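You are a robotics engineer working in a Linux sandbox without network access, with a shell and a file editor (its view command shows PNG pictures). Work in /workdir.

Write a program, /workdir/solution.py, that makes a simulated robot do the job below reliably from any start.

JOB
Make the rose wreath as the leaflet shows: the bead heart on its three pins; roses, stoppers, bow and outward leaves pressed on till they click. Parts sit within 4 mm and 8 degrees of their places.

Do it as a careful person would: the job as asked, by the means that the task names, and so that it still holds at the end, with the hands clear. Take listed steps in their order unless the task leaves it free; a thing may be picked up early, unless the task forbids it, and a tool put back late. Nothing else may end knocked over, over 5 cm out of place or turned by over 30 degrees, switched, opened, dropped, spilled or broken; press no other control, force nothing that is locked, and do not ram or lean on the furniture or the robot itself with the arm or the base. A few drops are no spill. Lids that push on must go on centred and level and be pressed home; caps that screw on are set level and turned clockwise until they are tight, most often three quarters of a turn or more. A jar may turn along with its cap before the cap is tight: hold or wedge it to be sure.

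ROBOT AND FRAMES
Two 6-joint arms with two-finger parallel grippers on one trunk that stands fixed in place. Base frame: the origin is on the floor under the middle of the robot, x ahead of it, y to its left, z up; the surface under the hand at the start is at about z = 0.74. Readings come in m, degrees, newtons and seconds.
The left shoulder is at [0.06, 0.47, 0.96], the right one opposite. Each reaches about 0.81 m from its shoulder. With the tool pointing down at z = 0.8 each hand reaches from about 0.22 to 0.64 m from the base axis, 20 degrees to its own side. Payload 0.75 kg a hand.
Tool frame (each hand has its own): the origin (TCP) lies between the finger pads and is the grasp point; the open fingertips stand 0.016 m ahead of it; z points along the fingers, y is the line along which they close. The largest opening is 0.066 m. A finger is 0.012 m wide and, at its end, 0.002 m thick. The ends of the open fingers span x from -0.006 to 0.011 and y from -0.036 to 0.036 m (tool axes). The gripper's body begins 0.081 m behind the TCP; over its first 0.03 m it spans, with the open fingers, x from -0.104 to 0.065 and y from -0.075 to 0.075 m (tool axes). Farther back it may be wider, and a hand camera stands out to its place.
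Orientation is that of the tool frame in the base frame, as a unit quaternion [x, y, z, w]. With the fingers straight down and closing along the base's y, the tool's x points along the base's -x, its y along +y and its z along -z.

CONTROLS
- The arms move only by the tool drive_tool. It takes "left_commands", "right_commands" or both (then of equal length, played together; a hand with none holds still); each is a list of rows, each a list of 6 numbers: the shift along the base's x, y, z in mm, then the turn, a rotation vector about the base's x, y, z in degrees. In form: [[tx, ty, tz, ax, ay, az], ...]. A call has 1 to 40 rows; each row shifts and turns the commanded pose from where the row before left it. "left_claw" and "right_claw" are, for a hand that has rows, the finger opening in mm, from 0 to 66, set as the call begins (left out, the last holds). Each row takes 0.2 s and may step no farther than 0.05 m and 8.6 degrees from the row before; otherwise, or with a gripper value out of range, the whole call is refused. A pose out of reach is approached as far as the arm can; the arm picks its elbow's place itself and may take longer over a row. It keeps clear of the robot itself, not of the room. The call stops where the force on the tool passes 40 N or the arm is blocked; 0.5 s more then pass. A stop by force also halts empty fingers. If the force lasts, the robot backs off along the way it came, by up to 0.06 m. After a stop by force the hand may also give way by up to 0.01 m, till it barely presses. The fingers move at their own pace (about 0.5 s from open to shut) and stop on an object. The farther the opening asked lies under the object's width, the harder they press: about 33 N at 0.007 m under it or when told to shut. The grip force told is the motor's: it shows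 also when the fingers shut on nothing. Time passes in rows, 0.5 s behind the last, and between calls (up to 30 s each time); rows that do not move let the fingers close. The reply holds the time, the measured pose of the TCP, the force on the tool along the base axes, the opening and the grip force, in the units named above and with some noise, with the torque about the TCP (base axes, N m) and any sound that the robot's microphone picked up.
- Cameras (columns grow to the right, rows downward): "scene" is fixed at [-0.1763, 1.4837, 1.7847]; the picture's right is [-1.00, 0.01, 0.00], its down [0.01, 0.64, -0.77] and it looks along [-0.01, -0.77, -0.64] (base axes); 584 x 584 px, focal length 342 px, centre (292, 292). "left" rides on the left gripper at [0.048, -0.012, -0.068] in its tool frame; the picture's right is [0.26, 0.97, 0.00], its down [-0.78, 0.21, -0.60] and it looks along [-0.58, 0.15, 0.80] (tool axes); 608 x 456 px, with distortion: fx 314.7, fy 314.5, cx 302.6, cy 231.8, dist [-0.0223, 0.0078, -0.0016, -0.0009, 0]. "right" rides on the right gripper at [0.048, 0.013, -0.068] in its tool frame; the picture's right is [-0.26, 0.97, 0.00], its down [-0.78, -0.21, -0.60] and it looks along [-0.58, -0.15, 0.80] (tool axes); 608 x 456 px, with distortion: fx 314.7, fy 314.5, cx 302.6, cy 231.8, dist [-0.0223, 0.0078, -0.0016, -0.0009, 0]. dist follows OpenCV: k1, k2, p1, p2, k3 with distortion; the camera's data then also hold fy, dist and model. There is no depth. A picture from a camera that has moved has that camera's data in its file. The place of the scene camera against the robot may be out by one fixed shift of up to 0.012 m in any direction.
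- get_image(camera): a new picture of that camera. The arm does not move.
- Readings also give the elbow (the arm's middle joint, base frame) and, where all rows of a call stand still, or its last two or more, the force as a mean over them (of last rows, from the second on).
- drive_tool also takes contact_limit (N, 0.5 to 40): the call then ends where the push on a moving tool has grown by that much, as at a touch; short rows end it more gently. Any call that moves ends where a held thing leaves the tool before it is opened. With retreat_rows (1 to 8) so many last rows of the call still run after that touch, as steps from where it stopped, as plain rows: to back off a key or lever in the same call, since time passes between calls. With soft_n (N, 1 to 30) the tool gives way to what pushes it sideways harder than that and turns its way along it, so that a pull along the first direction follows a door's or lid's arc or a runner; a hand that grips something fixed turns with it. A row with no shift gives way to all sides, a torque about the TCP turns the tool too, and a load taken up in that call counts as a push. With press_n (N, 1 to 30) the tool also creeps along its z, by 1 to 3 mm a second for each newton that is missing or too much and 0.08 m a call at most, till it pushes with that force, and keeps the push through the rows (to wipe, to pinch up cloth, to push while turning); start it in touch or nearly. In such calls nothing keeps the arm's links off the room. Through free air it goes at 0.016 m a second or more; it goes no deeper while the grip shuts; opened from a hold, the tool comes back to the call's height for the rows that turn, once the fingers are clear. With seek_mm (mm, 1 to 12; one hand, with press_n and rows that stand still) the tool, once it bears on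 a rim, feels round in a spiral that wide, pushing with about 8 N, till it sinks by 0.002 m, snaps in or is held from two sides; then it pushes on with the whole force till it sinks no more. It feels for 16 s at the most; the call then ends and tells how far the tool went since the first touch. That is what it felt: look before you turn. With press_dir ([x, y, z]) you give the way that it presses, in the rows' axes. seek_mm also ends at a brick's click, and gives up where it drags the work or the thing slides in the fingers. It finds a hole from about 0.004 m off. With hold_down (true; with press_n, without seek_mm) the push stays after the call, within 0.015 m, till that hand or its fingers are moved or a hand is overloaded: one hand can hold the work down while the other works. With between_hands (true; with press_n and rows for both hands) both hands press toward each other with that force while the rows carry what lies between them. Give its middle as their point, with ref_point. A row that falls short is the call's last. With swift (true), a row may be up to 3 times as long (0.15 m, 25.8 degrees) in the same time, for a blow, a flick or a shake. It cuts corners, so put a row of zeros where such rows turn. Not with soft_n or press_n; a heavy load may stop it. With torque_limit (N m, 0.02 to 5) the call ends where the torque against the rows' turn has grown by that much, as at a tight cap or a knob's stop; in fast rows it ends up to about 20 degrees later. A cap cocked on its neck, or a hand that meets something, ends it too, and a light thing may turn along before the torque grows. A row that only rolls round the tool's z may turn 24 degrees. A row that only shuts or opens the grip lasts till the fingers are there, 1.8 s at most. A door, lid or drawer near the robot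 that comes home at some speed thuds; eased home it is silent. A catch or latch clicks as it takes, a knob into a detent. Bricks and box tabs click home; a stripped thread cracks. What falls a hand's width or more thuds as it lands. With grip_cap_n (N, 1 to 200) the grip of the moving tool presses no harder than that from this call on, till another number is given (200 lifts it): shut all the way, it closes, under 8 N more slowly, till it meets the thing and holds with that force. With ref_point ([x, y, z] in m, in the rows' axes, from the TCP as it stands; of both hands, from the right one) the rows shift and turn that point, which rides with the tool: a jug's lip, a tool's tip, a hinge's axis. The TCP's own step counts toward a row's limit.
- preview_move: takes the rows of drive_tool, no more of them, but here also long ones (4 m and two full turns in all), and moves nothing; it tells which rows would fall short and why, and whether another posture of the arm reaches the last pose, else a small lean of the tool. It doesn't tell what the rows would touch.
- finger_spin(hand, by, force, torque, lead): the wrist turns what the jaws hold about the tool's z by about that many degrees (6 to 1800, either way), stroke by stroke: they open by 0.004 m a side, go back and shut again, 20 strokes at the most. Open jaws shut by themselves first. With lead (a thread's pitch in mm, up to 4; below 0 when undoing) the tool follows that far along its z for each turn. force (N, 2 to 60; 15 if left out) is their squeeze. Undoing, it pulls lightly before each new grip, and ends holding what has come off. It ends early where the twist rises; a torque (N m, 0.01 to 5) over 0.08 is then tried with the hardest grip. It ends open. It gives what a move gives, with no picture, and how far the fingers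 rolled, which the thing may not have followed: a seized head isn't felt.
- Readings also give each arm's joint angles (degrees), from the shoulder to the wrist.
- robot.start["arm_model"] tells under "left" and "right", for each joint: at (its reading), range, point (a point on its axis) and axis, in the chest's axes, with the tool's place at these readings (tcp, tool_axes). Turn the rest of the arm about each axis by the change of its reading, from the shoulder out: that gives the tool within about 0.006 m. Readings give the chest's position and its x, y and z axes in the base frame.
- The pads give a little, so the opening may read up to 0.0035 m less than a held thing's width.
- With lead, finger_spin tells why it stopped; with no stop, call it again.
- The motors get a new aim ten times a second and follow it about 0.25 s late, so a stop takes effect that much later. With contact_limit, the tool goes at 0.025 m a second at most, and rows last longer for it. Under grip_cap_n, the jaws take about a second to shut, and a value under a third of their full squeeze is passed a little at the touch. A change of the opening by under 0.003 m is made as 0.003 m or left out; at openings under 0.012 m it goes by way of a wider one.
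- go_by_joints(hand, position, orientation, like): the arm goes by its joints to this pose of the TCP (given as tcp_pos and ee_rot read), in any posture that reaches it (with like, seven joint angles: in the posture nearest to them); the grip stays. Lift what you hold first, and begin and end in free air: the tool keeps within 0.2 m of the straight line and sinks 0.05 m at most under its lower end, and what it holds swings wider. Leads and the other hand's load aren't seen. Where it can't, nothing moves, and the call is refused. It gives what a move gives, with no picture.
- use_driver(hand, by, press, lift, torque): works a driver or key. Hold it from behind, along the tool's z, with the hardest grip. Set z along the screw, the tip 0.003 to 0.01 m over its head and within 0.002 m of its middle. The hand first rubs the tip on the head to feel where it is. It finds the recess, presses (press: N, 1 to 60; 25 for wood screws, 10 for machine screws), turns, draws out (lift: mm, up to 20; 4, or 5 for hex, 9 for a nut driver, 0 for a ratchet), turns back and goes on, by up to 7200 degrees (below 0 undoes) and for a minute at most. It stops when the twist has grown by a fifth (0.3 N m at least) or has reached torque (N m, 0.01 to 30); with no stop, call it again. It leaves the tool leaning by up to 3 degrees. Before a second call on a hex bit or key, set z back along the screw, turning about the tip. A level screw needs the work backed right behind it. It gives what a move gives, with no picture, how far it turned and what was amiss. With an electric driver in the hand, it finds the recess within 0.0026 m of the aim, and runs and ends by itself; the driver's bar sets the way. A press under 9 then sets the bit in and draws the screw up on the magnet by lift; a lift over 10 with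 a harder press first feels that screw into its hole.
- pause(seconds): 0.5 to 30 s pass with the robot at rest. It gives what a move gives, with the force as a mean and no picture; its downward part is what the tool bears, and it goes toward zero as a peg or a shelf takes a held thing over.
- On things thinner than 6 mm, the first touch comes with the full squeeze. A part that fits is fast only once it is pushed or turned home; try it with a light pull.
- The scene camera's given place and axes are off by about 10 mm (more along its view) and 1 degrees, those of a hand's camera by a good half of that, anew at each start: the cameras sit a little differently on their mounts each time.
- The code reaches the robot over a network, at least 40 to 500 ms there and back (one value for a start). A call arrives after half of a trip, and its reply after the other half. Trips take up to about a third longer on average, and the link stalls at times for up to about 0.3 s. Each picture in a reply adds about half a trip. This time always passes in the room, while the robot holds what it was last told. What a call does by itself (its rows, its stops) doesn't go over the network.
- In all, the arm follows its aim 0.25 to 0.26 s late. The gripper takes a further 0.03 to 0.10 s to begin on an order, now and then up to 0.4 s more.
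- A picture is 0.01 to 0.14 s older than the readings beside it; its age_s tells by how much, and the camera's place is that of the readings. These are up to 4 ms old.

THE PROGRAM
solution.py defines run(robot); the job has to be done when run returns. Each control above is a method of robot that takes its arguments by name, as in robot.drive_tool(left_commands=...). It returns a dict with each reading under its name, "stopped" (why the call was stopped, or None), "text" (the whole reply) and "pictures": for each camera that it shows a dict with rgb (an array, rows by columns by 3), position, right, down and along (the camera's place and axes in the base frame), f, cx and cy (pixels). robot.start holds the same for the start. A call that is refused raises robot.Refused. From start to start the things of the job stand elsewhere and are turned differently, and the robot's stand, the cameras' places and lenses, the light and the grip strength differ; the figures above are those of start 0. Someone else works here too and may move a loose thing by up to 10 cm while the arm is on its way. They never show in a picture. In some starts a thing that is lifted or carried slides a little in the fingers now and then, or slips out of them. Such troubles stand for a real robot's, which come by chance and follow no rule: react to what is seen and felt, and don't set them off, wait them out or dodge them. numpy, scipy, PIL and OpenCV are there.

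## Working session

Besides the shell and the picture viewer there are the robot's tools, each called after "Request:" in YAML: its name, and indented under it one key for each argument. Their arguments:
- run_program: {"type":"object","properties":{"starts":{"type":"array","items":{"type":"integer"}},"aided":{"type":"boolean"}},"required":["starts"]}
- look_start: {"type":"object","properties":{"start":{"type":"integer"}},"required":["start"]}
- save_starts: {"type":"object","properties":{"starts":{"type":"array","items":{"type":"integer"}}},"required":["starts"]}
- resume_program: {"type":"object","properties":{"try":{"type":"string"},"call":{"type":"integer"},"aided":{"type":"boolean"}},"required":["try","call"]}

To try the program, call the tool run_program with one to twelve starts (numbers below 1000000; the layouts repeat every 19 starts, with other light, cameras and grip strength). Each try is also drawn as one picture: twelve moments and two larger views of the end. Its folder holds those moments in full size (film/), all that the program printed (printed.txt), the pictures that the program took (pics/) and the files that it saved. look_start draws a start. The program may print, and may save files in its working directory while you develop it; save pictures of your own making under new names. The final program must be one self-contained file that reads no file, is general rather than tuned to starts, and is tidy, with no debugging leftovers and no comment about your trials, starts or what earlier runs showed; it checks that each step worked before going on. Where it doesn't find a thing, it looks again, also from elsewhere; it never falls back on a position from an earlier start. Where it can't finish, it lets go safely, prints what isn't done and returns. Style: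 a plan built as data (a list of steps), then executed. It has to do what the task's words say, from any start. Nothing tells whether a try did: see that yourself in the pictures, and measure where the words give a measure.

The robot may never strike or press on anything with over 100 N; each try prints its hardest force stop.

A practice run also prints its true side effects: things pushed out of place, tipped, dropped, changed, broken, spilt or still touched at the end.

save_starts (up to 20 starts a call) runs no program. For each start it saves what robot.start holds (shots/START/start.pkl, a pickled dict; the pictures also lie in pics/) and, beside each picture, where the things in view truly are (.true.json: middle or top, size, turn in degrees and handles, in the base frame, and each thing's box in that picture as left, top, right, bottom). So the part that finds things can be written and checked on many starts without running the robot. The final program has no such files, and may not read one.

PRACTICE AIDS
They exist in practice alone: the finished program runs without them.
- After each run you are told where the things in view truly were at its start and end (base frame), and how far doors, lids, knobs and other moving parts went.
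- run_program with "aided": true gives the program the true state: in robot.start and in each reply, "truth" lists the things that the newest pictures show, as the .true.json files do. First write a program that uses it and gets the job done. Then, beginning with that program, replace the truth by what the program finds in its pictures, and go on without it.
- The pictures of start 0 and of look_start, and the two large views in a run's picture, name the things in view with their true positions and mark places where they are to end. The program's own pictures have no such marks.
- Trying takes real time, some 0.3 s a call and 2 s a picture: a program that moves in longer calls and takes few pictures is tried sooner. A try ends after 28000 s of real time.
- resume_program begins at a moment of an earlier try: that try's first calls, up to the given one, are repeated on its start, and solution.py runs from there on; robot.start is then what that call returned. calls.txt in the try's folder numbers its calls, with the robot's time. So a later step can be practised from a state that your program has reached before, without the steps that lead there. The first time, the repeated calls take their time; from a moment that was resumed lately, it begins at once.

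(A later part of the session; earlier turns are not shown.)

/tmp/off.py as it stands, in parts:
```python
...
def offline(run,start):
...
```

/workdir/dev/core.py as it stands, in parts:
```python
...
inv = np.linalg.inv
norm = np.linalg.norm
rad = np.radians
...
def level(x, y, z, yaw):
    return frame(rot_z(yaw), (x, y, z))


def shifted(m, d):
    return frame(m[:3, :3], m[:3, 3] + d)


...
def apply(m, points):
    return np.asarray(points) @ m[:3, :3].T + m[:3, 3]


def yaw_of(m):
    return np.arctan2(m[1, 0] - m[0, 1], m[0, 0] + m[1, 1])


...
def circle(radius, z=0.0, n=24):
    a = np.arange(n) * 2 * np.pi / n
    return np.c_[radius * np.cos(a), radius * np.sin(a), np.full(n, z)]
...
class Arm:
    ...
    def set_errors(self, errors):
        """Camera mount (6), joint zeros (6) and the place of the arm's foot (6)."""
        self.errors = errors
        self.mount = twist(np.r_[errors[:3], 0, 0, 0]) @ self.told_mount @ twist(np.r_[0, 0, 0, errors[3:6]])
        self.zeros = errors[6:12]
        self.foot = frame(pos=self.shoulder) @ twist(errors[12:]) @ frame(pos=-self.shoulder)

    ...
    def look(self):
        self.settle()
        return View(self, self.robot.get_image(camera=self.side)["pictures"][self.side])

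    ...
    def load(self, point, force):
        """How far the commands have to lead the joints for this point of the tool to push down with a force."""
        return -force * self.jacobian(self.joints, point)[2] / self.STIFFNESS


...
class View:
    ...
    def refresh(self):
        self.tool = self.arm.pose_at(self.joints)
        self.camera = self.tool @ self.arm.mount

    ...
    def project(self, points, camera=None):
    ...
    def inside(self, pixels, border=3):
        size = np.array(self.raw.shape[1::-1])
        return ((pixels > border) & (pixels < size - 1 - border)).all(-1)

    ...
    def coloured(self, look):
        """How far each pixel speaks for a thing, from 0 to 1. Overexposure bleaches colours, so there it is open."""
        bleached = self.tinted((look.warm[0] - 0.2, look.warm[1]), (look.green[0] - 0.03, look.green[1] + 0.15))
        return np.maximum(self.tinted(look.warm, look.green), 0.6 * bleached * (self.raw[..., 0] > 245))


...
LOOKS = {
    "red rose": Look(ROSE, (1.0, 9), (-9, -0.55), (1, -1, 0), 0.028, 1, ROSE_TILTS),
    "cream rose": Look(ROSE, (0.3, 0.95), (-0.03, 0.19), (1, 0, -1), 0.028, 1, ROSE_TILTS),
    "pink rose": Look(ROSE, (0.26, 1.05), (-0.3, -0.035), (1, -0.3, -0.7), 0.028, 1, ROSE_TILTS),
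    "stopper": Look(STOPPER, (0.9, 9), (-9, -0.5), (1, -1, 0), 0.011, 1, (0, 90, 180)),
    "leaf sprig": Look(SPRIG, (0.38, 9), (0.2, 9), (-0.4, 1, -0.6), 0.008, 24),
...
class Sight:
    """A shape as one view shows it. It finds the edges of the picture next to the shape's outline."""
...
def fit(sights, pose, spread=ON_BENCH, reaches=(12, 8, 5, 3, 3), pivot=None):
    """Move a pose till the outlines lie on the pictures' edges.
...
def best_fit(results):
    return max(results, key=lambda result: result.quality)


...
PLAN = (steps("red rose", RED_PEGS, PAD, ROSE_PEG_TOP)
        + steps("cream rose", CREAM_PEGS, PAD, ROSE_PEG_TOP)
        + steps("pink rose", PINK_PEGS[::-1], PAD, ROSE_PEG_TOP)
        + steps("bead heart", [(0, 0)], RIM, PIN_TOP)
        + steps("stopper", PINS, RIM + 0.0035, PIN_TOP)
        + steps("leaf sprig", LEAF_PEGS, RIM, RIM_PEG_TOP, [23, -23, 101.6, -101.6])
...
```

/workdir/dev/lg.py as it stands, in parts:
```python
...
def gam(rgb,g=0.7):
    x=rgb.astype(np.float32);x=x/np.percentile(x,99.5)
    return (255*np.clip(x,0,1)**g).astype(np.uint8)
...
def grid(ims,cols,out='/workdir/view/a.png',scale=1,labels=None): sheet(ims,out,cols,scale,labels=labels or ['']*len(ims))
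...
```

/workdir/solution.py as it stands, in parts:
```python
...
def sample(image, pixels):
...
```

```bash
cd /workdir; cat > /tmp/end46.py <<'E'
import sys
sys.path.insert(0,'/tmp')
from off import *
from multiprocessing import Pool
# start: form shift (mm) and turn (deg) from start to end, as told
T={130:(32,0,-1),132:(0,0,0),133:(1,-2,1),134:(-1,6,1),135:(8,-3,3),136:(0,0,0),137:(1,-1,1),138:(-2,3,-1),139:(-6,2,2),140:(-4,0,0),141:(3,-2,-1),146:(-1,2,1)}
def one(start):
    run=f'046_start{start}';st,arms,V=offline(run,start)
    errs,form=pickle.load(open(f'/tmp/cal_{run}.pkl','rb'))
    for a,e in zip(arms.values(),errs): a.set_errors(e)
    for v in V: v.refresh()
    dx,dy,a=T[start];form=form@level(dx/1e3,dy/1e3,0,rad(a));out=[];crops=[]
    for step in PLAN[15:]:
        seat=form@step.slot;look=LOOKS[step.kind]
        C=[v for v in V if norm((v.tool-seat)[:2,3])<0.075 and 0.815<v.tool[2,3]<0.86 and v.n>V[-1].n*0.6]
        r=best_fit(fit([Sight(v,look.pieces,look.mix)],shifted(seat,s),np.array([.004,.004,.0005,.005,.005,.2]),(16,12,8,5,3)) for v in C[-3:] for s in [(0,0,0),*circle(0.008,n=4)])
        out.append('%+.1f q%.2f'%(np.degrees(yaw_of(inv(seat)@r.pose)),r.quality))
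    first=min(v.n for v in V[-45:])
    for step in PLAN[12:15]:
        best=None
        for v in V[-45:]:
            p=apply(form@step.slot,(0,0,0.01));px=v.project([p])
            if not v.inside(px,12)[0]: continue
            x,y=np.round(px[0]).astype(int);d=norm(v.camera[:3,3]-p)
            red=v.coloured(LOOKS['stopper'])[max(y-22,0):y+22,max(x-22,0):x+22]
            sc=min(red.sum()/(0.019*315/d)**2,0.8)+0.001*(v.n-V[-1].n)-abs(d-0.17)+0.2*v.inside(px,45)[0]
            if best is None or sc>best[0]: best=(sc,v,x,y,d)
        sc,v,x,y,d=best;r=int(0.04*315/d)
        im=np.pad(gam(v.raw),((r,r),(r,r),(0,0)))[y:y+2*r,x:x+2*r]
        crops.append((cv2.resize(im,(170,170),interpolation=cv2.INTER_CUBIC),f'{start} {v.n}'))
    return start,out,crops
if __name__=='__main__':
    R=Pool(4).map(one,list(T))
    for s,out,_ in R: print(s,' | '.join(out))
    C=sum([c for _,_,c in R],[]);grid([c for c,_ in C],9,out='/workdir/view/s46.png',labels=[l for _,l in C])
E
python3 /tmp/end46.py
```

```text
130 +4.1 q0.95 | -0.8 q0.86 | -0.4 q0.95 | +1.9 q0.89 | +0.8 q0.86
132 -0.7 q0.94 | -1.0 q0.89 | -1.8 q0.93 | +1.1 q0.92 | -0.5 q0.86
133 +0.0 q0.94 | +1.7 q0.85 | +0.5 q0.94 | -0.6 q0.87 | -0.4 q0.89
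134 -1.5 q0.86 | -1.6 q0.82 | +0.0 q0.94 | -0.8 q0.82 | -1.2 q0.86
135 -1.7 q0.95 | -2.3 q0.89 | -0.8 q0.93 | -0.4 q0.83 | -1.1 q0.86
136 -0.6 q0.93 | -4.1 q0.88 | -0.3 q0.90 | -0.8 q0.89 | +0.4 q0.86
137 -1.5 q0.94 | -1.1 q0.91 | +0.5 q0.94 | +1.5 q0.89 | -1.7 q0.86
138 -0.5 q0.95 | +2.3 q0.87 | -0.1 q0.94 | +0.2 q0.86 | -0.6 q0.83
139 -2.7 q0.89 | +0.2 q0.88 | +0.3 q0.93 | +0.7 q0.92 | -2.9 q0.82
140 -0.2 q0.94 | +0.6 q0.83 | -0.5 q0.94 | -0.8 q0.85 | +1.0 q0.86
141 -0.9 q0.94 | -2.1 q0.90 | +0.3 q0.95 | -2.1 q0.86 | +0.1 q0.86
146 +0.6 q0.93 | +0.6 q0.88 | +0.6 q0.94 | -0.4 q0.92 | -0.4 q0.85
```

View /workdir/view/s46.png

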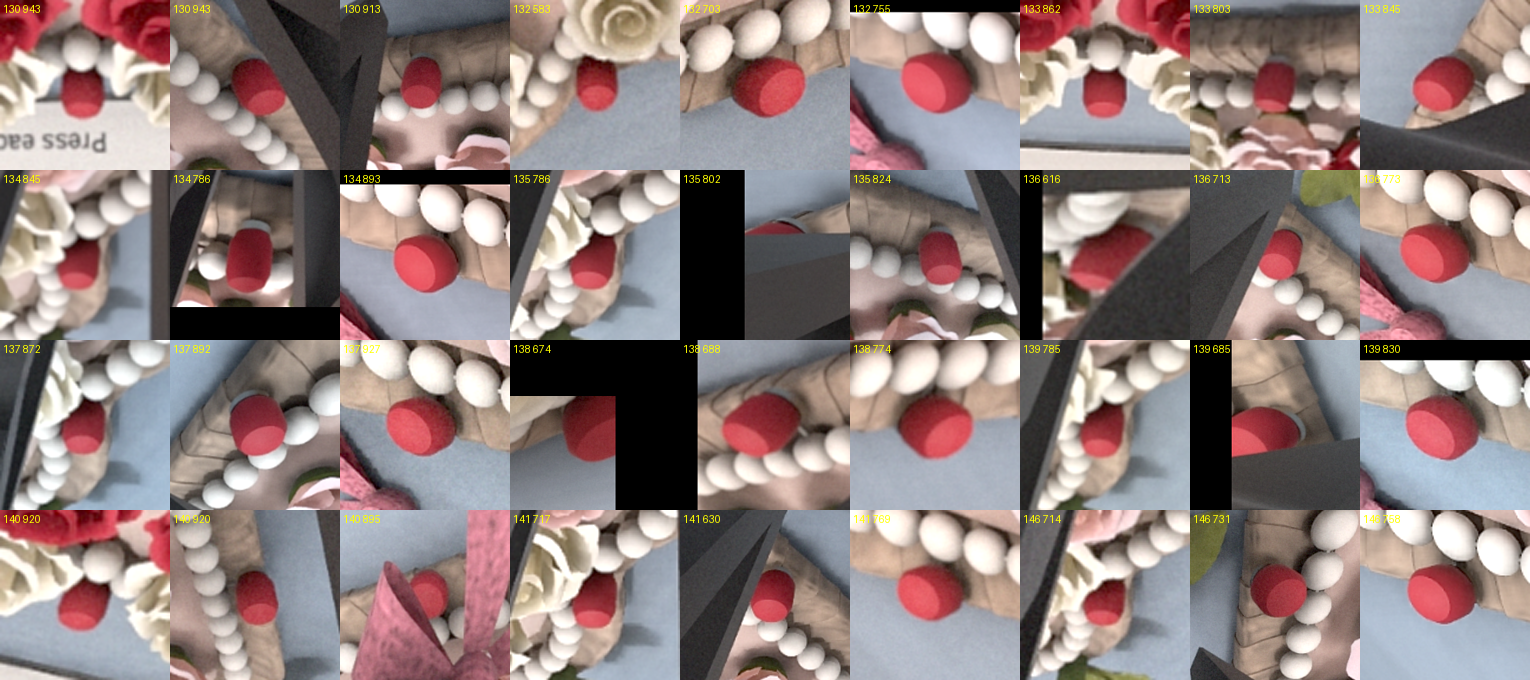

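```bash
cd /workdir; cat > /tmp/roses46.py <<'E'
import sys
sys.path.insert(0,'/tmp')
from end46 import *
def two(start):
    run=f'046_start{start}';st,arms,V=offline(run,start)
    errs,form=pickle.load(open(f'/tmp/cal_{run}.pkl','rb'))
    for a,e in zip(arms.values(),errs): a.set_errors(e)
    for v in V: v.refresh()
    dx,dy,a=T[start];form=form@level(dx/1e3,dy/1e3,0,rad(a));best=None
    for v in V[len(V)//2:]:
        px=v.project([apply(form@s.slot,(0,0,0.03)) for s in PLAN[:11]]);ok=v.inside(px,15)
        n=sum(bool(o) and sample(v.coloured(LOOKS[s.kind]),p[None])[0]>0.5 for o,p,s in zip(ok,px,PLAN))+v.n/2000
        if best is None or n>best[0]: best=(n,v,px)
    n,v,px=best;c=px.mean(0).astype(int);r=int(np.ptp(px,axis=0).max()*0.8)
    im=np.pad(gam(v.raw),((r,r),(r,r),(0,0)))[c[1]:c[1]+2*r,c[0]:c[0]+2*r]
    return cv2.resize(im,(340,340),interpolation=cv2.INTER_CUBIC),f'{start} {v.n}'
if __name__=='__main__':
    R=Pool(4).map(two,list(T));grid([a for a,_ in R],4,out='/workdir/view/r46.png',labels=[b for _,b in R])
E
python3 /tmp/roses46.py; md5sum solution.py /tmp/final_046.py; grep -nE "#dbg|say\(|note\(|open\(|pickle" solution.py
```

```text
09bea744fecf65ebf3de6d9b15c70ab4  solution.py
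09bea744fecf65ebf3de6d9b15c70ab4  /tmp/final_046.py
```

View /workdir/view/r46.png

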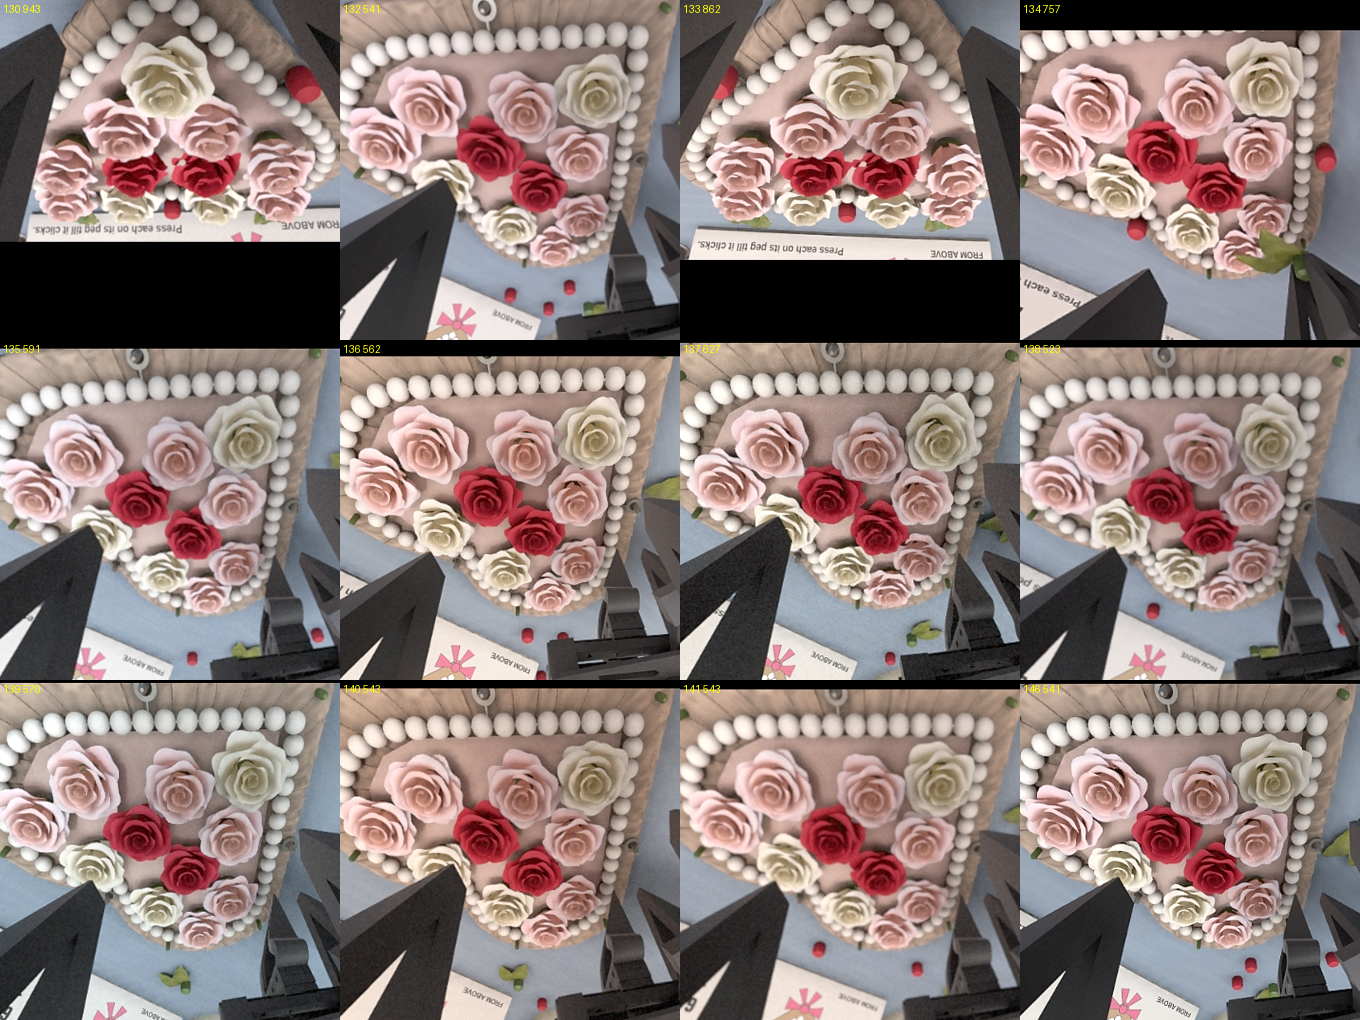

